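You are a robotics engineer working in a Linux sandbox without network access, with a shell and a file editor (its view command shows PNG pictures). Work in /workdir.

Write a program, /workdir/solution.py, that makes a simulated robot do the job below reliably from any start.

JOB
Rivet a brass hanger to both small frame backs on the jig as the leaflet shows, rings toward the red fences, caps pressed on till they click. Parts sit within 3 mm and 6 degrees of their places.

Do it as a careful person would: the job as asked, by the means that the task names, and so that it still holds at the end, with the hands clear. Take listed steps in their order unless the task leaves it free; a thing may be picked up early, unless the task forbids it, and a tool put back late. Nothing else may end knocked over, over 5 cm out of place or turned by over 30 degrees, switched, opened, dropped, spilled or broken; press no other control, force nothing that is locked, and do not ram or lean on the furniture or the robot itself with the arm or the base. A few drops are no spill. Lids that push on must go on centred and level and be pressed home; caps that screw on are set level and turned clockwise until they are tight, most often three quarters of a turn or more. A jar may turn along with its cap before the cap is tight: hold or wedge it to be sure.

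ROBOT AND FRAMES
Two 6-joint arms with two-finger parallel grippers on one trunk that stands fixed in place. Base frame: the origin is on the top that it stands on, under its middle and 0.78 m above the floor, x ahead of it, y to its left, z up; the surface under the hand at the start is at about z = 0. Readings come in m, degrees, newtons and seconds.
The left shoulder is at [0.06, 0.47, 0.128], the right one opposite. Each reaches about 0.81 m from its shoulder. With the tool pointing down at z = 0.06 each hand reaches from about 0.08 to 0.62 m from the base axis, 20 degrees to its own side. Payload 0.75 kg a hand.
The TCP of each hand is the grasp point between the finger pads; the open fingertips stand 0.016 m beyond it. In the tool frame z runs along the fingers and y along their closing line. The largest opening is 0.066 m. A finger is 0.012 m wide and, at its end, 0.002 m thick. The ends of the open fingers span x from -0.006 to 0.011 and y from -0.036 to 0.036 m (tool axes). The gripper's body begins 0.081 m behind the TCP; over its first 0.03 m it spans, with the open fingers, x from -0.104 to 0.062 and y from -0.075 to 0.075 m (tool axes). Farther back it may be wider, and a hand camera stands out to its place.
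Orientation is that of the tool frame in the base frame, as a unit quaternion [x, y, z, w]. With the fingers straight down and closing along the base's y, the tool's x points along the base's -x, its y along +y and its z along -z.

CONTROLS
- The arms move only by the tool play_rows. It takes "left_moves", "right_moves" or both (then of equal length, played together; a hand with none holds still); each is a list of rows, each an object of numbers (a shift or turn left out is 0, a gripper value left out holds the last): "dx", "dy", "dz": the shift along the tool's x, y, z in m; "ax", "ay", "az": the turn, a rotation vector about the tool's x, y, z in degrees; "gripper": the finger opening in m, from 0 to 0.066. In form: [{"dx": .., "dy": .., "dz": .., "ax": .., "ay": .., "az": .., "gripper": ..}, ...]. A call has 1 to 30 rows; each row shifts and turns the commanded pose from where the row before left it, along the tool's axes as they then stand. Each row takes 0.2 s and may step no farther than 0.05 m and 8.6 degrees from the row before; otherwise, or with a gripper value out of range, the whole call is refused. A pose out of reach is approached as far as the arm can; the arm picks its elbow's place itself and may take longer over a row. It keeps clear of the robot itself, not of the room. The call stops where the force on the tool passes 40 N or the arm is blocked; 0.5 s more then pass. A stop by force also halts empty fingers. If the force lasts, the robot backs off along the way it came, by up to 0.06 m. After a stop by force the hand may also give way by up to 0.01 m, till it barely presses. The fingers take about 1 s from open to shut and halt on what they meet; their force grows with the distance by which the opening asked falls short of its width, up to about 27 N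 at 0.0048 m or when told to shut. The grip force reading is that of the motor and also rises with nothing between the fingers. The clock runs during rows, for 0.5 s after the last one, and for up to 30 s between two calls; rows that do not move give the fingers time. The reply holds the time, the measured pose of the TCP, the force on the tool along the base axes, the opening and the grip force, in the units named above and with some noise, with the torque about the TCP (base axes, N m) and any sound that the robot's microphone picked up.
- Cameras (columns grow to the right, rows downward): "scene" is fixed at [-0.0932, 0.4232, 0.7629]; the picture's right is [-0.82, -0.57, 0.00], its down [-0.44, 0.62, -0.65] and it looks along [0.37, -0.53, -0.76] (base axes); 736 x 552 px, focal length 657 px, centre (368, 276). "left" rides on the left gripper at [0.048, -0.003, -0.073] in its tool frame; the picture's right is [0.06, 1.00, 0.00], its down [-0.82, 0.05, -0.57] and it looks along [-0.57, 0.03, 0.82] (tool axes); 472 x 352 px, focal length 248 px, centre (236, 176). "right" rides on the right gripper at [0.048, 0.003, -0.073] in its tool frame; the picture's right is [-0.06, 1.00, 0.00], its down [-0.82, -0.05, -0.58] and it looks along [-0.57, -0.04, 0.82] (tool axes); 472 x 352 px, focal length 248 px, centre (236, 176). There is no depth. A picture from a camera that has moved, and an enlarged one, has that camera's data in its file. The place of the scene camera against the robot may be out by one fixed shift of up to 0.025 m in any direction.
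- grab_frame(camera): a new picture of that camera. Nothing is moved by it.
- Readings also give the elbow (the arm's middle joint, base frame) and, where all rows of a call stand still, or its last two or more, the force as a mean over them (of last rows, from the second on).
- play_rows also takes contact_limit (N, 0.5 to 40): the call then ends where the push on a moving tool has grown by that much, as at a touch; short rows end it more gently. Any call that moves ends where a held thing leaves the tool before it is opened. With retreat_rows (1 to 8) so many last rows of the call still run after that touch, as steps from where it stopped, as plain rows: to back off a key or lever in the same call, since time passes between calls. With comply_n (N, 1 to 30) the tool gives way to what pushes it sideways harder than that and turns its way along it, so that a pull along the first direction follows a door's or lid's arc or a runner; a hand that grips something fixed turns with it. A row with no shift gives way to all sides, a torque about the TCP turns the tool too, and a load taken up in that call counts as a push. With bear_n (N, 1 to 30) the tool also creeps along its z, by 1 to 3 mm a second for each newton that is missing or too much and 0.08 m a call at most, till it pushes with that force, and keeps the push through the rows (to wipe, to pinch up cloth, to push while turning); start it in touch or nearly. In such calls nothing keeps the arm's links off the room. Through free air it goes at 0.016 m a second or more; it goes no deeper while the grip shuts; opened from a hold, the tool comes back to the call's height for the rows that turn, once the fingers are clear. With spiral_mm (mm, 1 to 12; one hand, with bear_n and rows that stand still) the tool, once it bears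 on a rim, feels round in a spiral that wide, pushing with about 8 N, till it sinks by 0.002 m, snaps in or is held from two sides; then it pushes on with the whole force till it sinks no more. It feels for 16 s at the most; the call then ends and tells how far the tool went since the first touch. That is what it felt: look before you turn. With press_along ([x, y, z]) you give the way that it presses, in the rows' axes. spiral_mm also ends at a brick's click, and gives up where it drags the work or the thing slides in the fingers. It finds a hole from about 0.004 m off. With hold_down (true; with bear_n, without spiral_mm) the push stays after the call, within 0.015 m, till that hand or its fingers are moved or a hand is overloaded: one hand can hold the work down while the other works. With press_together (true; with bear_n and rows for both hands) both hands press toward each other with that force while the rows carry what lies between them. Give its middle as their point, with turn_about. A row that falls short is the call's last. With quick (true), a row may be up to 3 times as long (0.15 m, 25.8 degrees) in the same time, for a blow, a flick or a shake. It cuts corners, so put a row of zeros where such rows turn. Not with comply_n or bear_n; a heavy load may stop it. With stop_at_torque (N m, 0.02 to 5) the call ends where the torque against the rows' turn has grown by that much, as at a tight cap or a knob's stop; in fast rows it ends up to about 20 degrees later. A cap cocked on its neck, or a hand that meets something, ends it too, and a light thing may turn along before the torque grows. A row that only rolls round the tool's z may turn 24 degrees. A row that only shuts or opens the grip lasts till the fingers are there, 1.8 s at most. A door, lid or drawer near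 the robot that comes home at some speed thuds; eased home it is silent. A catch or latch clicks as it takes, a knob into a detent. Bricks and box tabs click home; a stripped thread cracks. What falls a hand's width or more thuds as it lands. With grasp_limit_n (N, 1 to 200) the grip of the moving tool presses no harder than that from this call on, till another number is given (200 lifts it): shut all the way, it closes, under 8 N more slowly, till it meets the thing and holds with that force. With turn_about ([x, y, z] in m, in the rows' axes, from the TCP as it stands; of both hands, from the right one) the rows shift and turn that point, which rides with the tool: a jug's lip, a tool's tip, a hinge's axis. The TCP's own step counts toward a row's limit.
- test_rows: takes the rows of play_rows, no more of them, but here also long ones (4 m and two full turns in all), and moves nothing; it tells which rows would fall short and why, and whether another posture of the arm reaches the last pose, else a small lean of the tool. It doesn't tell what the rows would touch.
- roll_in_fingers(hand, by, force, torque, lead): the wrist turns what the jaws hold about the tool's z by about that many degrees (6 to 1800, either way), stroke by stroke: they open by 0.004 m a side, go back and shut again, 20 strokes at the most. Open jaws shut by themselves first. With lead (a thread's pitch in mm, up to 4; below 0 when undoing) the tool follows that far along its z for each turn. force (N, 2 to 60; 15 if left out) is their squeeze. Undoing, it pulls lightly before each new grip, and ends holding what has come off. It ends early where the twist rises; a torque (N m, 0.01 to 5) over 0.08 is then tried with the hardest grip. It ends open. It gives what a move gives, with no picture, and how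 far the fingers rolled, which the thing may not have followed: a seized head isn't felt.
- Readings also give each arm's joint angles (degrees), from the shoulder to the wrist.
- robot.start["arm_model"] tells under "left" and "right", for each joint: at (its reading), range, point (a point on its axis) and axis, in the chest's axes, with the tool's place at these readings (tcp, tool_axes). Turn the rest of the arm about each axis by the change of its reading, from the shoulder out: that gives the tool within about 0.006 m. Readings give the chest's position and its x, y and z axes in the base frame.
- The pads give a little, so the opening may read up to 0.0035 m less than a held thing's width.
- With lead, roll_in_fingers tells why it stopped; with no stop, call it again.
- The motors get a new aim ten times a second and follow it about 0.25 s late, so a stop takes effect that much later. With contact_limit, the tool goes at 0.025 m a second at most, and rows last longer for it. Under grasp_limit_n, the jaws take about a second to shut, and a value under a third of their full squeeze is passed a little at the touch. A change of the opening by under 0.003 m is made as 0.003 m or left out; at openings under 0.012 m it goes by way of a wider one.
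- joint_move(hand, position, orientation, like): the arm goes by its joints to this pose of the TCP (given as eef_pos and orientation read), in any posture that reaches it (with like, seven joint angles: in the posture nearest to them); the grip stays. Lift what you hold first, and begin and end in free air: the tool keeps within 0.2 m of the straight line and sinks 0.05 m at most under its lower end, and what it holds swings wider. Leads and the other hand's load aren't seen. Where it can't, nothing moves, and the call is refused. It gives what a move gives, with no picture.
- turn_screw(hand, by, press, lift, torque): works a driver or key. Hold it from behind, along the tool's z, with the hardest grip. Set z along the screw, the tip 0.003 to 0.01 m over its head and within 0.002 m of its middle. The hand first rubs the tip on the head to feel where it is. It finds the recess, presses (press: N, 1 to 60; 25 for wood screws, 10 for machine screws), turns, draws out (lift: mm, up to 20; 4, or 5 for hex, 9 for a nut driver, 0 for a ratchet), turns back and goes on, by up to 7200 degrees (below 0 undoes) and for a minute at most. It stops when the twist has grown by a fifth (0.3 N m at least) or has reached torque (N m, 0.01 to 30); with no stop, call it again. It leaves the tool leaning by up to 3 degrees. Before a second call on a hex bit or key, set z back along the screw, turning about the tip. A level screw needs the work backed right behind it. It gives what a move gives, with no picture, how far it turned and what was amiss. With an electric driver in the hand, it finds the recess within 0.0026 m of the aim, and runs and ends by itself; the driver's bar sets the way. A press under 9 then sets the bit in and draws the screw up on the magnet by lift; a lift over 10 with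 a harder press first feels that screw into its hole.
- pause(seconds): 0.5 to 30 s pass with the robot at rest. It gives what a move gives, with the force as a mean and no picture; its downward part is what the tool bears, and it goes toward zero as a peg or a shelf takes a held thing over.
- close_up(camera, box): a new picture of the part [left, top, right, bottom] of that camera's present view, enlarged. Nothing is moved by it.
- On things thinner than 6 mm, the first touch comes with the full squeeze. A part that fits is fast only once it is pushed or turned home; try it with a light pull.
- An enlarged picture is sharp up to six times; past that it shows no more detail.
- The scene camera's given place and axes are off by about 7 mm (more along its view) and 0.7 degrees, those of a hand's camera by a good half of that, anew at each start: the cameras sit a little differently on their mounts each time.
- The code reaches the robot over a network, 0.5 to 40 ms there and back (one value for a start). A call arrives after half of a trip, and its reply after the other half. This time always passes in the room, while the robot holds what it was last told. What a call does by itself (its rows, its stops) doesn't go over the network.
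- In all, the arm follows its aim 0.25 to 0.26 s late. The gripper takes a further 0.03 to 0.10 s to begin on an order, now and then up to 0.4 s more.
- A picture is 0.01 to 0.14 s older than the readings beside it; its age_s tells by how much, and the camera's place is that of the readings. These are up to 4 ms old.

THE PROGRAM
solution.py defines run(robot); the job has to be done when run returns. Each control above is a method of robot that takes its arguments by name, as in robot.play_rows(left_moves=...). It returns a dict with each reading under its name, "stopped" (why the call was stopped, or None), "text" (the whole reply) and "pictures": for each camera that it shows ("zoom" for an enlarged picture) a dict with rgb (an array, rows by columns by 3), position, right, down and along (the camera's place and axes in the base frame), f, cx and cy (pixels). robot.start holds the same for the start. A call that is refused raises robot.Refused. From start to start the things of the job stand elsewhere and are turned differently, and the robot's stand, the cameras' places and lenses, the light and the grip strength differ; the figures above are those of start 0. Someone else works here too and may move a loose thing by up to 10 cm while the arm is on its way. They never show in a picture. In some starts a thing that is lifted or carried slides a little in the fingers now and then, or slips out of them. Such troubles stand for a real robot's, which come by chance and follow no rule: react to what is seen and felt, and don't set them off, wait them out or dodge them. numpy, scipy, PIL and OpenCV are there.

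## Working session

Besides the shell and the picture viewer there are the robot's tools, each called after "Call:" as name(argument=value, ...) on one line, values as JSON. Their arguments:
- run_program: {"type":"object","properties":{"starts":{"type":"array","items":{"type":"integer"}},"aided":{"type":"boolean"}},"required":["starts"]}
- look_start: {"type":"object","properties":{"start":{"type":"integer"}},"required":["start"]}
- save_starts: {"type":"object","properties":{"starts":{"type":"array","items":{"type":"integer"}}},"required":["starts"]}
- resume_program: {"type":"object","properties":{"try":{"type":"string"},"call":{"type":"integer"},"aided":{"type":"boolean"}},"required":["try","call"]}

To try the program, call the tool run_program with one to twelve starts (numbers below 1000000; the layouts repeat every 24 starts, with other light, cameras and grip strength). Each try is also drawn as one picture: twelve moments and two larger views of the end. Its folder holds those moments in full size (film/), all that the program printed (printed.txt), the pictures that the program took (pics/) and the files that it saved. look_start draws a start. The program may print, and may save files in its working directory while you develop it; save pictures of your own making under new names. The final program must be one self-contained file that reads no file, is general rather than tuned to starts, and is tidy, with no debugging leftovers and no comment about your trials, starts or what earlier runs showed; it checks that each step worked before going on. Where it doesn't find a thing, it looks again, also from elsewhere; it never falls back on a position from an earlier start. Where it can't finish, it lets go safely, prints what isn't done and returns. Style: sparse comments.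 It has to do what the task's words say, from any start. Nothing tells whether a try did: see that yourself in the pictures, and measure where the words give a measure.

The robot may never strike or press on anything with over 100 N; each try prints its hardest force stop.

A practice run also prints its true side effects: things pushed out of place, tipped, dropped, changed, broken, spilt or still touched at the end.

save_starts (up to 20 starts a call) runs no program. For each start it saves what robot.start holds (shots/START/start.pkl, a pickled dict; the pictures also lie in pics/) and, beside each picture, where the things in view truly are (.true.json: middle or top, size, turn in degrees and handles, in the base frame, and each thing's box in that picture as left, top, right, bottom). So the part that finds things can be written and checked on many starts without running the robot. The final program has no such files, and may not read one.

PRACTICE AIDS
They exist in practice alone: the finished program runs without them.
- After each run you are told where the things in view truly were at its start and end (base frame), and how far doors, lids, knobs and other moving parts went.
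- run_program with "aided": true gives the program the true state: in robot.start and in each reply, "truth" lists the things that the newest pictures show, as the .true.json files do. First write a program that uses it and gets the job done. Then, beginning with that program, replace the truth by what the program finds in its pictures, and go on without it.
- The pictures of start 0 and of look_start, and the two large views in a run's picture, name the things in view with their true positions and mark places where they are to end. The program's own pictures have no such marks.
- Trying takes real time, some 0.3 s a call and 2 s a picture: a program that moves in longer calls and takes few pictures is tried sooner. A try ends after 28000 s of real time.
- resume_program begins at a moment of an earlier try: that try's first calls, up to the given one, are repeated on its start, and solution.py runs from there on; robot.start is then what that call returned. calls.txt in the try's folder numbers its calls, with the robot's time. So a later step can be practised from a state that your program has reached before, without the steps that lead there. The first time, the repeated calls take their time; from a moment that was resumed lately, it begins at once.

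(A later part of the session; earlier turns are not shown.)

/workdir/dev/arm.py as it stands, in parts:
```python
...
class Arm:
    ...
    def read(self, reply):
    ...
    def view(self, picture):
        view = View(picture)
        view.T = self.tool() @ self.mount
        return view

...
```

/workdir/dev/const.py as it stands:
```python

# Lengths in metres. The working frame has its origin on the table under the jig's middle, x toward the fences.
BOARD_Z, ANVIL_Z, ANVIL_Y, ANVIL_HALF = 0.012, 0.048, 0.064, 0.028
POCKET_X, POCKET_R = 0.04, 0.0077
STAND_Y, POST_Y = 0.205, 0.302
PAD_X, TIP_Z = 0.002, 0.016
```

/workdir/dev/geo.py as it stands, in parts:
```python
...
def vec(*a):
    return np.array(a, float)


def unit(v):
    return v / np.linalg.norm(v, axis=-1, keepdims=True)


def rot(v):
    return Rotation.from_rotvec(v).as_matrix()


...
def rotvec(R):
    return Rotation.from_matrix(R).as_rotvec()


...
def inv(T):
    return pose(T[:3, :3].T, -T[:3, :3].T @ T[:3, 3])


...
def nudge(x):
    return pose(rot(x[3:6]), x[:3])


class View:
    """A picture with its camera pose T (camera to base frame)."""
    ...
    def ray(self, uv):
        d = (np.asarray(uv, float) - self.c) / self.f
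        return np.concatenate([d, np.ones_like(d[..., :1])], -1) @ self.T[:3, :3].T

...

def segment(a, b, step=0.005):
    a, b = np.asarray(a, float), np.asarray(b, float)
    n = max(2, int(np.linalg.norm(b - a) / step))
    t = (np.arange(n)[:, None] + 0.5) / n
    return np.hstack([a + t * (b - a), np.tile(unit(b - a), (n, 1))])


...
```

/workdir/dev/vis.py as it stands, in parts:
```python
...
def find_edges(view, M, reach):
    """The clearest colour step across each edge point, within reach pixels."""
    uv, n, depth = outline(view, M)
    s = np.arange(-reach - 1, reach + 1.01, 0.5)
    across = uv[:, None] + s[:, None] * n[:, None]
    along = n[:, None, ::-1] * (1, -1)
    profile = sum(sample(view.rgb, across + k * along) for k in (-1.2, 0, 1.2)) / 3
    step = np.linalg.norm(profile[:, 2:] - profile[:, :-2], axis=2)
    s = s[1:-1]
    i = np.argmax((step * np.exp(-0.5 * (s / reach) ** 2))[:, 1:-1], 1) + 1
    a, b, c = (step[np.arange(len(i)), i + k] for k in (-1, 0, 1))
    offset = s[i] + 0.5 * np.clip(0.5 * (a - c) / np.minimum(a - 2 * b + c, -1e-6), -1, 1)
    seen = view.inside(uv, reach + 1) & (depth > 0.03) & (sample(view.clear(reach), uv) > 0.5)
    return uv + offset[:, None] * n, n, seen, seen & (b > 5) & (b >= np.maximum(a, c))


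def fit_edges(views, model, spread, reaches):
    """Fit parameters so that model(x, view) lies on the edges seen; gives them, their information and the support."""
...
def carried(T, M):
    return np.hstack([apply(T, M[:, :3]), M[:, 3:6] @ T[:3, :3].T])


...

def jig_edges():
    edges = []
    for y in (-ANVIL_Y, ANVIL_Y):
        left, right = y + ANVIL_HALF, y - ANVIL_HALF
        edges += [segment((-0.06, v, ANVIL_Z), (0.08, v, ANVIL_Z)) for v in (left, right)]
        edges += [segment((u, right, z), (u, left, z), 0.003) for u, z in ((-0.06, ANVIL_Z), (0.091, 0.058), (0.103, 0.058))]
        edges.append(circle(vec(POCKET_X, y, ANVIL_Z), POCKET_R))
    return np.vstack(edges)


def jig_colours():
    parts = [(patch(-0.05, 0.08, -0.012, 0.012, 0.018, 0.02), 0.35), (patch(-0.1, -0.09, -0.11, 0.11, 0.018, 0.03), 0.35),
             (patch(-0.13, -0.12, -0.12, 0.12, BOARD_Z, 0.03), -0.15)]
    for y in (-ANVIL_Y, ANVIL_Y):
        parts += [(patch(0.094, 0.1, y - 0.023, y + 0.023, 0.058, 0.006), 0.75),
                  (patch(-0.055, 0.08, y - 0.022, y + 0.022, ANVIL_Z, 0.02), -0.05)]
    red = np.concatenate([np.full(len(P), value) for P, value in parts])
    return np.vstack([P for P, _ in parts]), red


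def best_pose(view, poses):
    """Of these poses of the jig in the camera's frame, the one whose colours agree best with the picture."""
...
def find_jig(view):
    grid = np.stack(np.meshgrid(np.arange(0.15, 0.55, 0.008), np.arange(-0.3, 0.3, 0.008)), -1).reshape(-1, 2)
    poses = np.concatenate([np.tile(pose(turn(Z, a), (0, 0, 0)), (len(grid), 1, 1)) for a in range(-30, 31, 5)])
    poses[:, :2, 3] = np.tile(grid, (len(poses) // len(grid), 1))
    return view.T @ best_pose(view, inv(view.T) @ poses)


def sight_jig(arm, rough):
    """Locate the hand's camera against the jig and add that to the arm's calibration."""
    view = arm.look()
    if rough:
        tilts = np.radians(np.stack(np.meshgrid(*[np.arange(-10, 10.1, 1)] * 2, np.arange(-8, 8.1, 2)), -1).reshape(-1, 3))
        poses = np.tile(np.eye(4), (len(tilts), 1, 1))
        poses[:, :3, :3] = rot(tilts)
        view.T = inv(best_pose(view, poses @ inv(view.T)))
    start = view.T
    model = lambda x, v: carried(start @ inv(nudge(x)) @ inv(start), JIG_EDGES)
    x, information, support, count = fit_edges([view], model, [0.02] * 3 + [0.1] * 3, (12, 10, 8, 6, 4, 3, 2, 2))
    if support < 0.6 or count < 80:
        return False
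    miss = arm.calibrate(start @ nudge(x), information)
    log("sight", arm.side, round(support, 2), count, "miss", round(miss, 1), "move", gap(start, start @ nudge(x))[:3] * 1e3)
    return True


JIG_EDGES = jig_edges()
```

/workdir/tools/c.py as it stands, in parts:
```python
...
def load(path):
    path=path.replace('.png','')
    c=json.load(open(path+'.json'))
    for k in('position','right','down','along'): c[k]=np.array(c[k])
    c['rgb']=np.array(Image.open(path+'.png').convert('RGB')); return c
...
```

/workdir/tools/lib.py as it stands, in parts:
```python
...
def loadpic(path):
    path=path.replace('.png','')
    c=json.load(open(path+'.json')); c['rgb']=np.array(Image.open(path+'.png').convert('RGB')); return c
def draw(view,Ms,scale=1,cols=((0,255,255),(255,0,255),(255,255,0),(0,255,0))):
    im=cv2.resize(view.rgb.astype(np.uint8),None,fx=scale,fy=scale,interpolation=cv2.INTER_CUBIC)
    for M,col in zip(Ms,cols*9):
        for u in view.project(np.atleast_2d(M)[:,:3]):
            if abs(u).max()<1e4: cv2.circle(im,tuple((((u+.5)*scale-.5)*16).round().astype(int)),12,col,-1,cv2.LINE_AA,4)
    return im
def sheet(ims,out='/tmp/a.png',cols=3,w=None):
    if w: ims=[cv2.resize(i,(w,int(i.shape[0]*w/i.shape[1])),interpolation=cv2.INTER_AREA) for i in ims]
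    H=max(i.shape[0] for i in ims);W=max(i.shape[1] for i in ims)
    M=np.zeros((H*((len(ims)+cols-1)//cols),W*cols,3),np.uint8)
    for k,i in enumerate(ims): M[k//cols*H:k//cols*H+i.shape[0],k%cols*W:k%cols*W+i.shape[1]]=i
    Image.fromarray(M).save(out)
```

View /tmp/a.png

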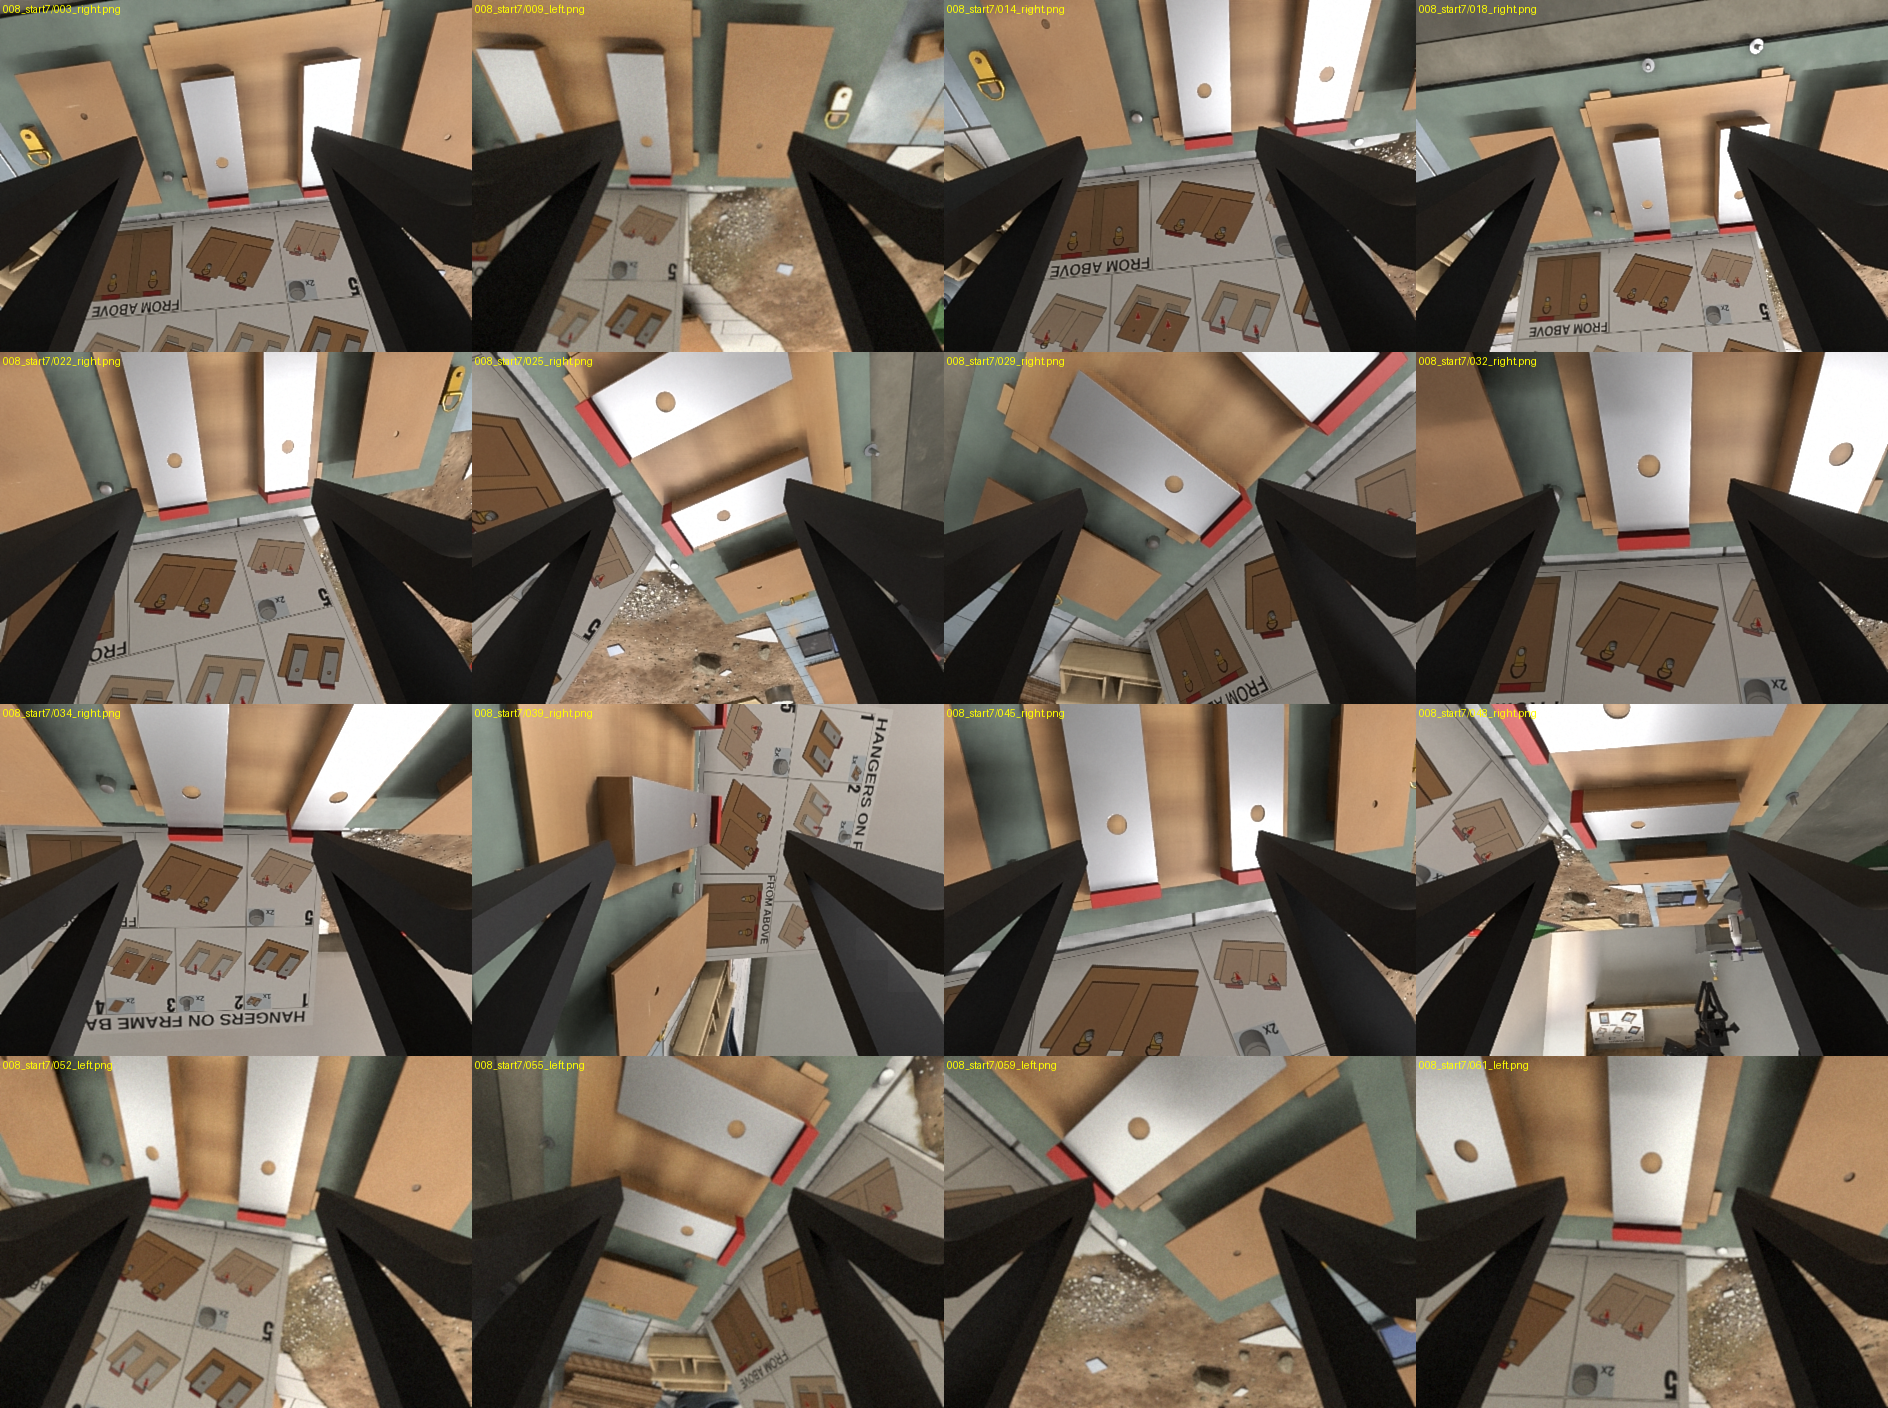

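```bash
cd /workdir; cat > /tmp/t1.py <<'E'
exec(open('/workdir/tools/lib.py').read())
import time
ims=[]
for n in ['003_right','009_left','014_right','018_right']:
    v=View(loadpic('runs/008_start7/pics/'+n))
    t=time.time()
    J=find_jig(v)
    v.T=inv(J)@v.T
    ims.append(draw(v,[JIG_EDGES]))
    tilts = np.radians(np.stack(np.meshgrid(*[np.arange(-10, 10.1, 1)] * 2, np.arange(-8, 8.1, 2)), -1).reshape(-1, 3))
    poses = np.tile(np.eye(4), (len(tilts), 1, 1))
    poses[:, :3, :3] = rot(tilts)
    v.T = inv(best_pose(v, poses @ inv(v.T)))
    ims.append(draw(v,[JIG_EDGES]))
    start=v.T
    model = lambda x, v: carried(start @ inv(nudge(x)) @ inv(start), JIG_EDGES)
    x, information, support, count = fit_edges([v], model, [0.02] * 3 + [0.1] * 3, (12, 10, 8, 6, 4, 3, 2, 2))
    ims.append(draw(v,[model(x,v)]))
    print(n,J[:3,3],rotvec(J[:3,:3]),support,count,time.time()-t)
sheet(ims,cols=3)
E
python3 /tmp/t1.py
```

```text
003_right [ 0.35 -0.06  0.  ] [ 0.   -0.    0.09] 0.6372093023255814 137 0.8554069995880127
009_left [ 0.33 -0.05 -0.  ] [0. 0. 0.] 0.51 102 0.7697830200195312
014_right [ 0.34 -0.08 -0.  ] [-0.   -0.    0.09] 0.5507246376811594 114 0.7515425682067871
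018_right [ 0.36 -0.05  0.  ] [ 0.   -0.    0.09] 0.7543859649122807 172 0.7760124206542969
```

View /tmp/a.png

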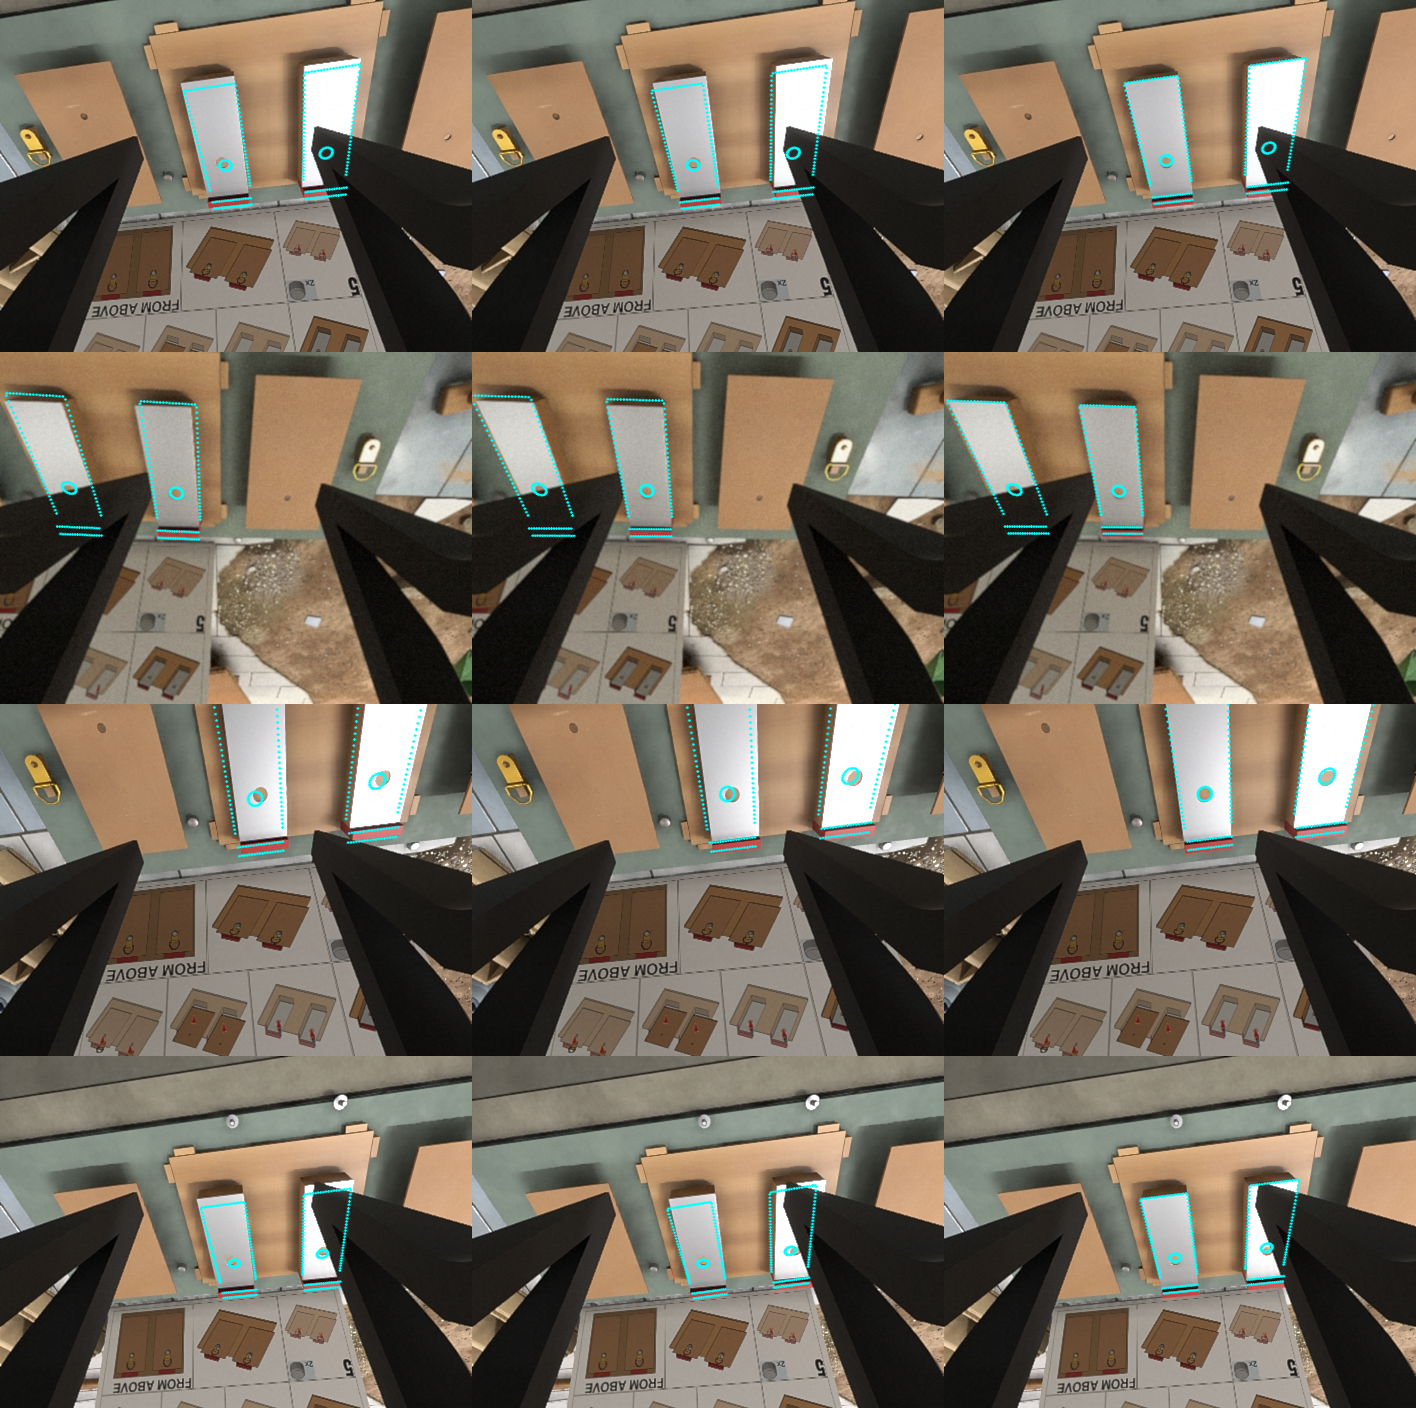

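```bash
cd /workdir; cat > /tmp/t1.py <<'E'
exec(open('/workdir/tools/lib.py').read())
import time
ims=[]
for n in ['003_right','014_right']:
    v=View(loadpic('runs/008_start7/pics/'+n))
    t=time.time()
    J=find_jig(v)
    v.T=inv(J)@v.T
    tilts = np.radians(np.stack(np.meshgrid(*[np.arange(-10, 10.1, 1)] * 2, np.arange(-8, 8.1, 2)), -1).reshape(-1, 3))
    poses = np.tile(np.eye(4), (len(tilts), 1, 1))
    poses[:, :3, :3] = rot(tilts)
    v.T = inv(best_pose(v, poses @ inv(v.T)))
    start=v.T
    model = lambda x, v: carried(start @ inv(nudge(x)) @ inv(start), JIG_EDGES)
    x, information, support, count = fit_edges([v], model, [0.02] * 3 + [0.1] * 3, (12, 10, 8, 6, 4, 3, 2, 2))
    ims.append(draw(v,[model(x,v)],4)[:900,600:1700])
    print(n,J[:3,3],rotvec(J[:3,:3]),support,count,time.time()-t,x*1e3)
sheet(ims,cols=2)
E
python3 /tmp/t1.py; python3 - <<'E'
import json
for s in (0,7,9,12):
    t=json.load(open(f'/workdir/shots/{s}/pics/000_scene.true.json'))
    for o in (t if isinstance(t,list) else t.get('things',t)):
        if 'jig' in str(o.get('name')) or 'back' in str(o.get('name')): print(s,o)
E
```

```text
003_right [ 0.35 -0.06  0.  ] [ 0.   -0.    0.09] 0.6372093023255814 137 0.8307578563690186 [ -8.51  -6.29   6.87 -39.4   20.29   0.72]
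014_right [ 0.34 -0.08 -0.  ] [-0.   -0.    0.09] 0.5507246376811594 114 0.7844631671905518 [ -5.13 -10.18  -7.19 -41.56  -4.11   0.06]
0 {'name': 'small frame back', 'centre': [0.285, 0.145, 0.05], 'size': [0.1, 0.18, 0.003], 'yaw': -90.0, 'tilt': 0, 'foot_top_z': [0.048, 0.051], 'box': [179, 308, 340, 435]}
0 {'name': 'small frame back', 'centre': [0.285, -0.265, 0.05], 'size': [0.1, 0.18, 0.003], 'yaw': 90.0, 'tilt': 0, 'foot_top_z': [0.048, 0.051], 'box': [366, 147, 496, 228]}
0 {'name': 'riveting jig', 'centre': [0.285, -0.06, 0.035], 'size': [0.24, 0.21, 0.046], 'yaw': -90.0, 'tilt': 0, 'foot_top_z': [0.012, 0.058], 'box': [246, 196, 459, 376]}
7 {'name': 'small frame back', 'centre': [0.335, 0.145, 0.05], 'size': [0.1, 0.18, 0.003], 'yaw': -90.0, 'tilt': 0, 'foot_top_z': [0.048, 0.051], 'box': [248, 125, 386, 231]}
7 {'name': 'small frame back', 'centre': [0.335, -0.265, 0.05], 'size': [0.1, 0.18, 0.003], 'yaw': 90.0, 'tilt': 0, 'foot_top_z': [0.048, 0.051], 'box': [407, 337, 564, 459]}
7 {'name': 'riveting jig', 'centre': [0.335, -0.06, 0.035], 'size': [0.24, 0.21, 0.046], 'yaw': -90.0, 'tilt': 0, 'foot_top_z': [0.012, 0.058], 'box': [289, 200, 504, 400]}
9 {'name': 'small frame back', 'centre': [0.335, 0.145, 0.05], 'size': [0.1, 0.18, 0.003], 'yaw': -90.0, 'tilt': 0, 'foot_top_z': [0.048, 0.051], 'box': [119, 322, 294, 458]}
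9 {'name': 'small frame back', 'centre': [0.335, -0.265, 0.05], 'size': [0.1, 0.18, 0.003], 'yaw': 90.0, 'tilt': 0, 'foot_top_z': [0.048, 0.051], 'box': [377, 192, 524, 275]}
9 {'name': 'riveting jig', 'centre': [0.335, -0.06, 0.035], 'size': [0.24, 0.21, 0.046], 'yaw': -90.0, 'tilt': 0, 'foot_top_z': [0.012, 0.058], 'box': [214, 229, 468, 416]}
12 {'name': 'small frame back', 'centre': [0.335, 0.145, 0.05], 'size': [0.1, 0.18, 0.003], 'yaw': -90.0, 'tilt': 0, 'foot_top_z': [0.048, 0.051], 'box': [298, 156, 416, 231]}
12 {'name': 'small frame back', 'centre': [0.335, -0.265, 0.05], 'size': [0.1, 0.18, 0.003], 'yaw': 90.0, 'tilt': 0, 'foot_top_z': [0.048, 0.051], 'box': [515, 318, 584, 407]}
12 {'name': 'riveting jig', 'centre': [0.335, -0.06, 0.035], 'size': [0.24, 0.21, 0.046], 'yaw': -90.0, 'tilt': 0, 'foot_top_z': [0.012, 0.058], 'box': [331, 205, 452, 370]}
```

View /tmp/a.png

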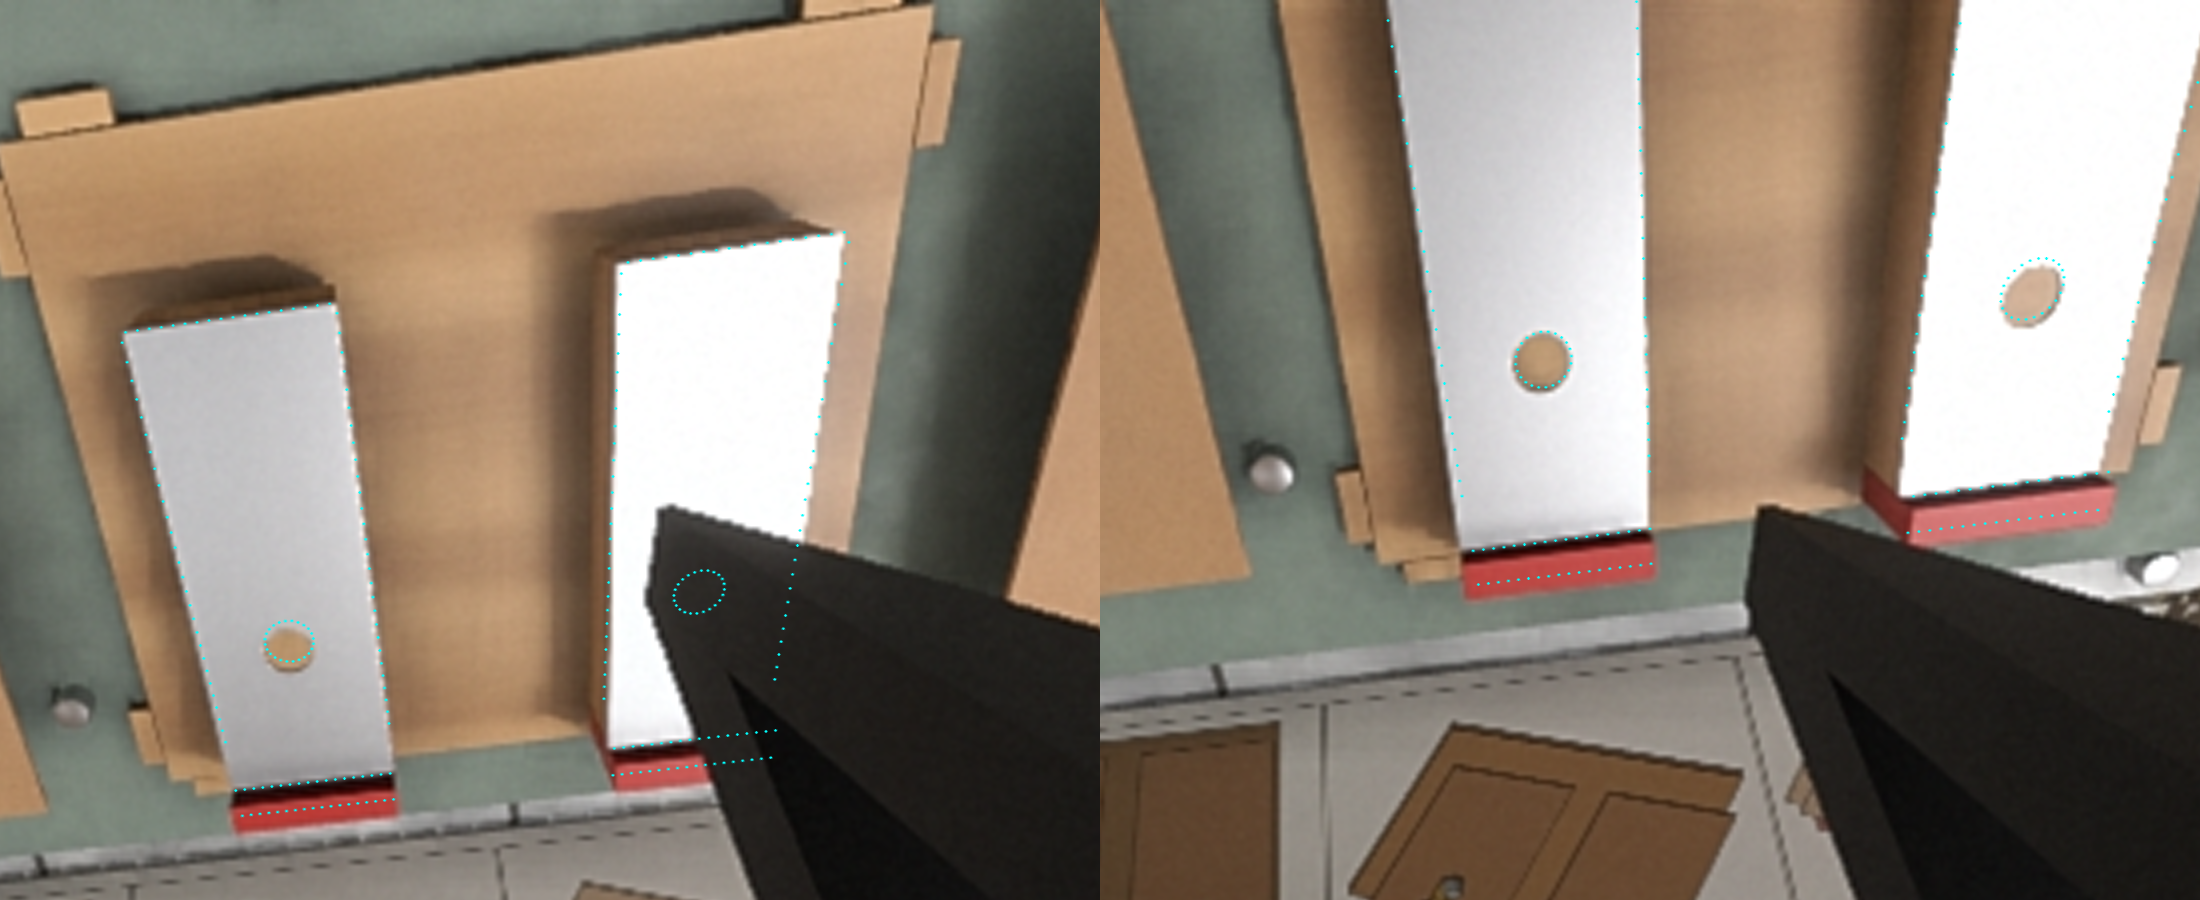

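```bash
cd /workdir; python3 - <<'E'
import re
g=open('dev/geo.py').read()
i=g.index('def segment')
g=g[:i]+'''def edge(points, tangents, colour):
    """Rows of point, tangent and the way the colour changes toward the tangent's left (zero: any way)."""
    return np.hstack([points, np.broadcast_to(tangents, points.shape), np.broadcast_to(colour, points.shape)])


def segment(a, b, step=0.005, colour=0):
    a, b = np.asarray(a, float), np.asarray(b, float)
    n = max(2, int(np.linalg.norm(b - a) / step))
    return edge(a + (np.arange(n)[:, None] + 0.5) / n * (b - a), unit(b - a), colour)


def rectangle(x0, x1, y0, y1, z, step=0.005, colour=0):
    c = [(x0, y0, z), (x1, y0, z), (x1, y1, z), (x0, y1, z)]
    return np.vstack([segment(c[i], c[(i + 1) % 4], step, colour) for i in range(4)])


def circle(centre, radius, n=24, colour=0):
    a = np.arange(n) * 2 * np.pi / n
    out = np.column_stack([np.cos(a), np.sin(a), 0 * a])
    return edge(centre + radius * out, np.cross(Z, out), colour)
'''
open('dev/geo.py','w').write(g)
v=open('dev/vis.py').read()
v=v.replace('''    step = np.linalg.norm(profile[:, 2:] - profile[:, :-2], axis=2)
''','''    change = profile[:, 2:] - profile[:, :-2]
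    step = np.where(M[:, 6:].any(1)[:, None], (change * M[:, None, 6:]).sum(2), np.linalg.norm(change, axis=2))
''')
v=v.replace("M[:, 3:6] @ T[:3, :3].T])","M[:, 3:6] @ T[:3, :3].T, M[:, 6:]])")
a=v.index('def jig_edges'); b=v.index('def jig_colours')
v=v[:a]+'''def jig_edges(eye):
    edges = []
    for y in (-ANVIL_Y, ANVIL_Y):
        left, right = y + ANVIL_HALF, y - ANVIL_HALF
        end = ANVIL_Z if eye[0] < 0.091 else 0.058
        edges += [segment((-0.06, right, ANVIL_Z), (0.08, right, ANVIL_Z), colour=STEEL),
                  segment((0.08, left, ANVIL_Z), (-0.06, left, ANVIL_Z), colour=STEEL),
                  segment((-0.06, left, ANVIL_Z), (-0.06, right, ANVIL_Z), 0.003, STEEL),
                  segment((0.091, right, end), (0.091, left, end), 0.003, STEEL),
                  segment((0.103, right, 0.058), (0.103, left, 0.058), 0.003, RED),
                  circle(vec(POCKET_X, y, ANVIL_Z), POCKET_R, colour=-STEEL)]
    return np.vstack(edges)


'''+v[b:]
v=v.replace("carried(start @ inv(nudge(x)) @ inv(start), JIG_EDGES)","carried(start @ inv(nudge(x)) @ inv(start), edges)").replace("    start = view.T\n","    start, edges = view.T, jig_edges(view.T[:3, 3])\n")
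v=v.replace("\n\nJIG_EDGES = jig_edges()\n","")
open('dev/vis.py','w').write(v)
open('dev/const.py','a').write("STEEL, RED = unit(vec(-0.6, 0.3, 1)), unit(vec(1, -0.7, -0.3))\n")
E
cat > /tmp/t1.py <<'E'
exec(open('/workdir/tools/lib.py').read())
import time
ims=[]
for n in ['003_right','009_left','014_right','018_right']:
    v=View(loadpic('runs/008_start7/pics/'+n))
    t=time.time()
    J=find_jig(v)
    v.T=inv(J)@v.T
    tilts = np.radians(np.stack(np.meshgrid(*[np.arange(-10, 10.1, 1)] * 2, np.arange(-8, 8.1, 2)), -1).reshape(-1, 3))
    poses = np.tile(np.eye(4), (len(tilts), 1, 1))
    poses[:, :3, :3] = rot(tilts)
    v.T = inv(best_pose(v, poses @ inv(v.T)))
    start=v.T; E=jig_edges(start[:3,3])
    model = lambda x, v: carried(start @ inv(nudge(x)) @ inv(start), E)
    x, information, support, count = fit_edges([v], model, [0.02] * 3 + [0.1] * 3, (12, 10, 8, 6, 4, 3, 2, 2))
    ims.append(draw(v,[model(x,v)],3)[:700,400:1300])
    print(n,J[:3,3],rotvec(J[:3,:3]),support,count,time.time()-t,x*1e3)
sheet(ims,cols=2)
E
python3 /tmp/t1.py
```

```text
003_right [ 0.35 -0.06  0.  ] [ 0.   -0.    0.09] 0.9252336448598131 198 0.759641170501709 [-5.62 14.93 11.89 39.6  11.27 -4.57]
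009_left [ 0.33 -0.05 -0.  ] [0. 0. 0.] 0.8316326530612245 163 0.7002699375152588 [  7.95  -9.74  -4.52 -17.09 -18.31 -18.32]
014_right [ 0.34 -0.08 -0.  ] [-0.   -0.    0.09] 0.9117647058823529 186 0.7005794048309326 [-13.61  12.7   11.2   57.38  34.51  -2.44]
018_right [ 0.36 -0.05  0.  ] [ 0.   -0.    0.09] 0.9254385964912281 211 0.6795470714569092 [ -2.11  22.18  17.16  46.67   0.16 -42.21]
```

```bash
cd /workdir; cat > /tmp/t2.py <<'E'
exec(open('/workdir/tools/lib.py').read())
D=pickle.load(open('runs/008_start7/fingers.pkl','rb'))
ims=[]
for side,w,T,mount,vs in D:
    print(side,w)
    for s,d in zip((-1,1),vs):
        v=View.__new__(View); v.__dict__.update(d); v.T=mount
        M=np.vstack([segment((-0.003,s*w/2,0.016),(0.007,s*w/2,0.016),0.001),segment((0.002,s*w/2,0.016),(0.002,s*w/2,0.0),0.001)])
        v.rgb=255*(v.rgb/255)**0.6
        ims.append(draw(v,[M]))
sheet(ims,cols=4)
E
python3 /tmp/t2.py
```

```text
left 0.0661
left 0.04
left 0.02
left 0.0081
right 0.0661
right 0.04
right 0.02
right 0.0081
```

View /tmp/a.png

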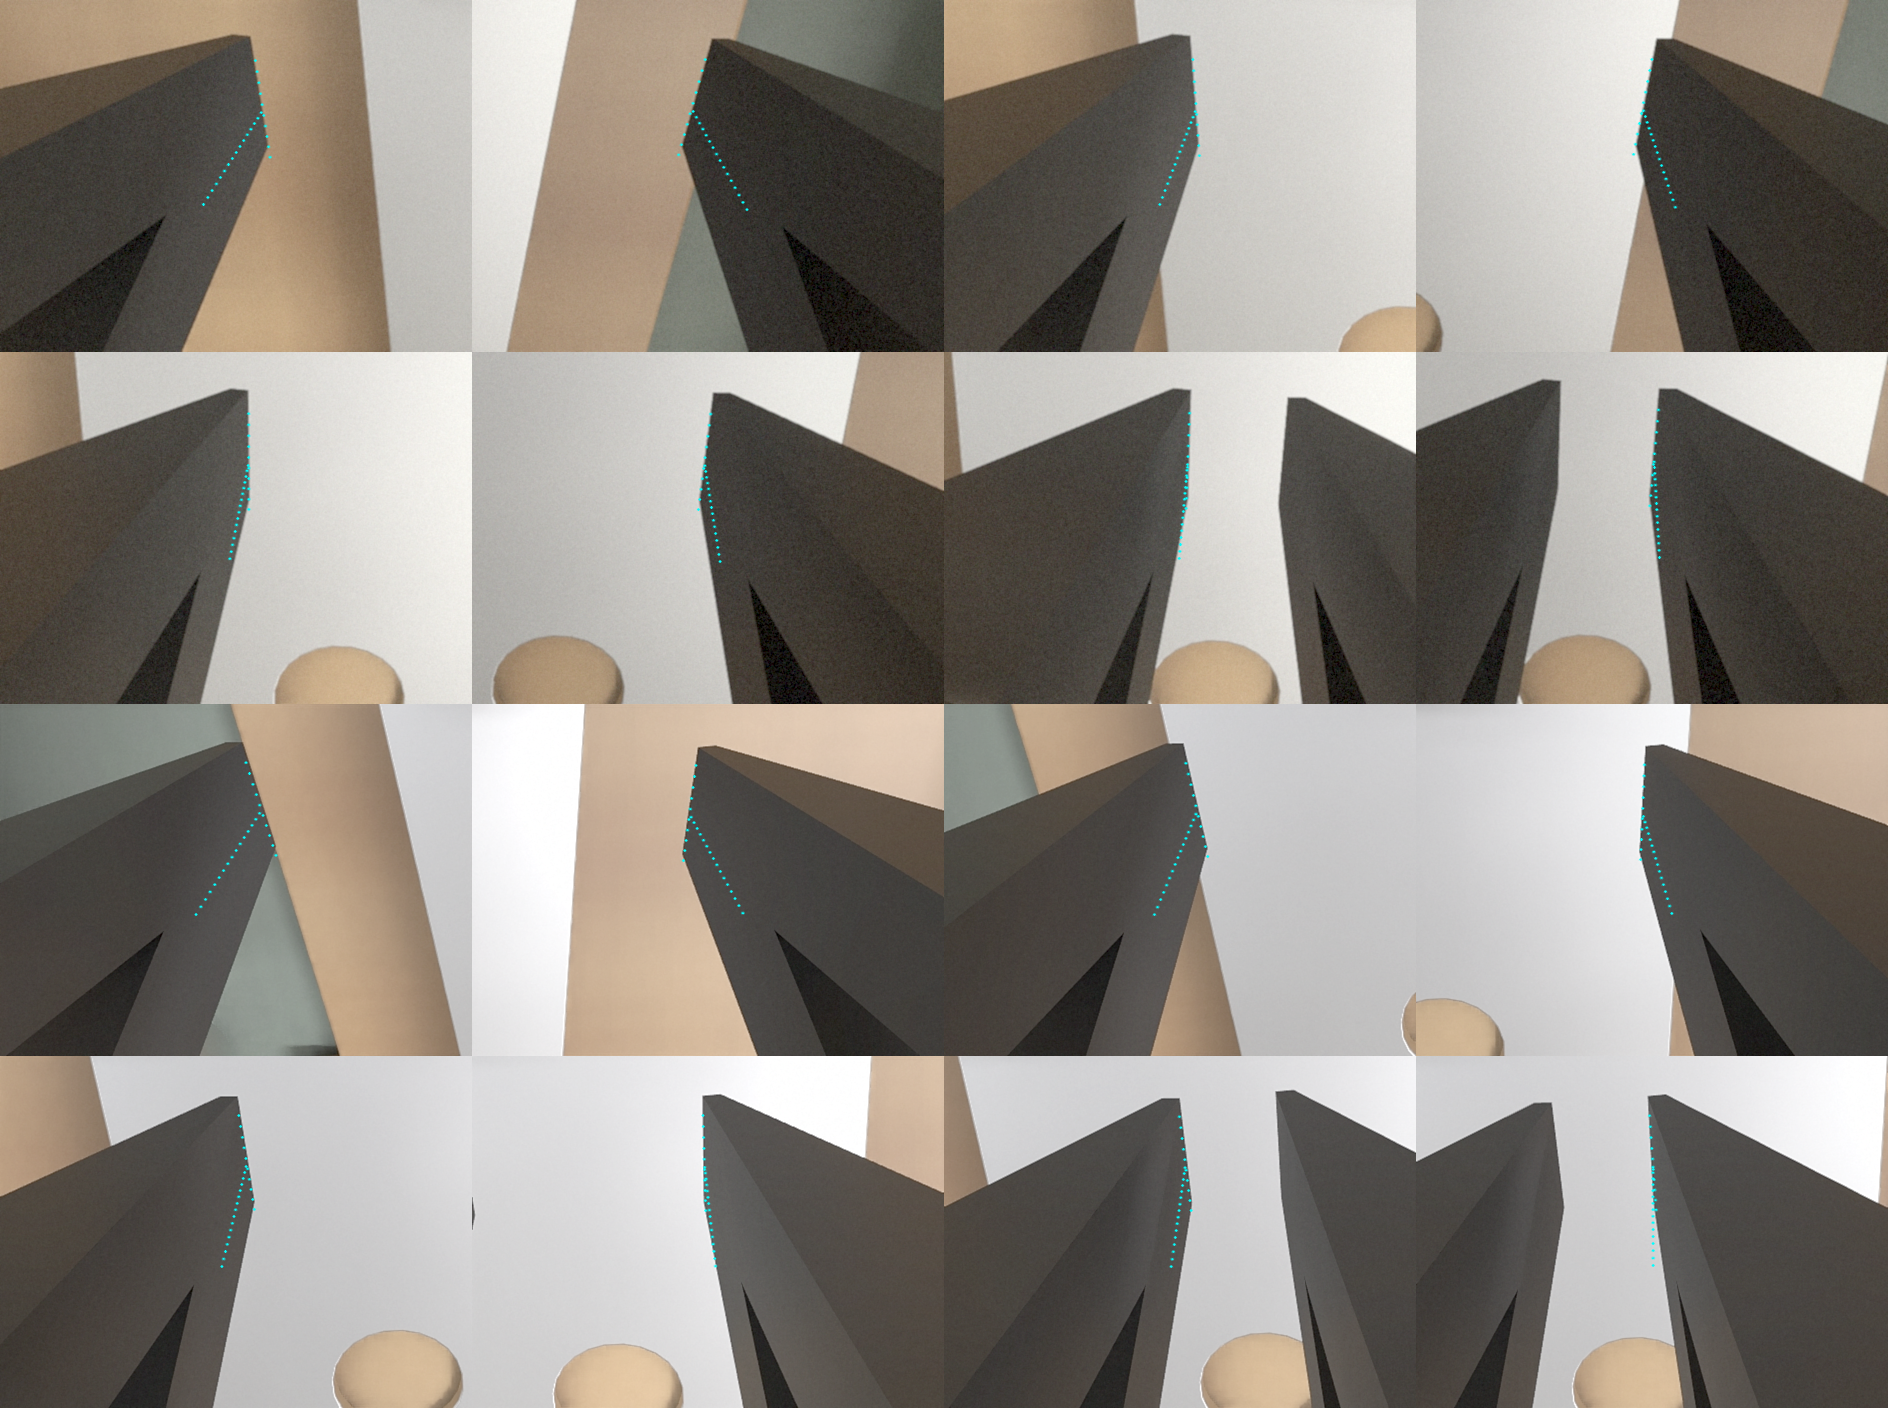

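```bash
cd /workdir; cat > /tmp/t2.py <<'E'
exec(open('/workdir/tools/lib.py').read())
View.clear=lambda self,m: np.ones(self.rgb.shape[:2],np.float32)
D=pickle.load(open('runs/008_start7/fingers.pkl','rb'))
views=[]
for side,w,T,mount,vs in D:
    for s,d in zip((-1,1),vs):
        v=View.__new__(View); v.__dict__.update(d); v.T=mount; v.s=s; v.w=w; v.k=int(side=='right'); views.append(v)
p0=vec(-0.005,0.006,0.0017,-0.36,0.43,0.3,0.09,0,0,0,0,0,0,0,0)
def model(x,v):
    p=p0+x; s=v.s; y=v.w/2+p[13]
    a=vec(p[0],s*y,0.016); b=vec(p[1],s*y,0.016); c=a+(0,s*p[2],0)
    def seg(a,b,n): return edge(a+np.linspace(0.12,0.88,n)[:,None]*(b-a),unit(b-a),0)
    M=np.vstack([seg(a,b,20),seg(a,c,4),seg(c,c+0.014*vec(p[3],s*p[4],-1),20),seg(b,b+0.016*vec(p[5],s*p[6],-1),20)])
    M[:,:3]-=p[7+3*v.k:10+3*v.k]
    return M
x,H,sup,n=fit_edges(views,model,[.002,.002,.001,.2,.2,.2,.2]+[.001]*6+[.0003,1],(20,14,10,6,4,3,2))
print(np.round((p0+x)*1e3,2),sup,n)
ims=[]
for v in views[:4]+views[-4:]:
    v.rgb=255*(v.rgb/255)**0.6; ims.append(draw(v,[model(x,v)]))
sheet(ims,cols=4)
E
python3 /tmp/t2.py
```

```text
[  -4.85    5.5     0.79 -298.48  538.08  488.44  -21.8     0.09    0.      0.53   -0.     -0.02   -0.13   -0.11    0.  ] 0.2890625 296
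```

```bash
cd /workdir; cat > /tmp/t2b.py <<'E'
exec(open('/tmp/t2.py').read().split('p0=')[0])
A,B=views[0],views[6]
for pa,pb in (([(232,35),(0,87)],[(229,37),(0,121)]),([(268,147),(182,351)],[(245,147),(204,351)])):
    n1=np.cross(*A.ray(pa)); n2=np.cross(*B.ray(pb)); d=np.cross(n1,n2); print(d/-d[2])
E
python3 /tmp/t2b.py
```

```text
[ 0.18 -0.53 -1.  ]
[-0.38 -0.11 -1.  ]
```

```bash
cd /workdir; sed -i 's/p0=vec(-0.005,0.006,0.0017,-0.36,0.43,0.3,0.09/p0=vec(0.0085,-0.0025,0.0015,0.18,0.53,-0.38,0.11/' /tmp/t2.py; python3 /tmp/t2.py
```

```text
[   8.25   -1.7     1.58  201.62  435.16 -335.32   92.53   -0.35    0.01    0.46    0.22    0.04   -0.48   -0.09    0.  ] 0.66015625 676
```

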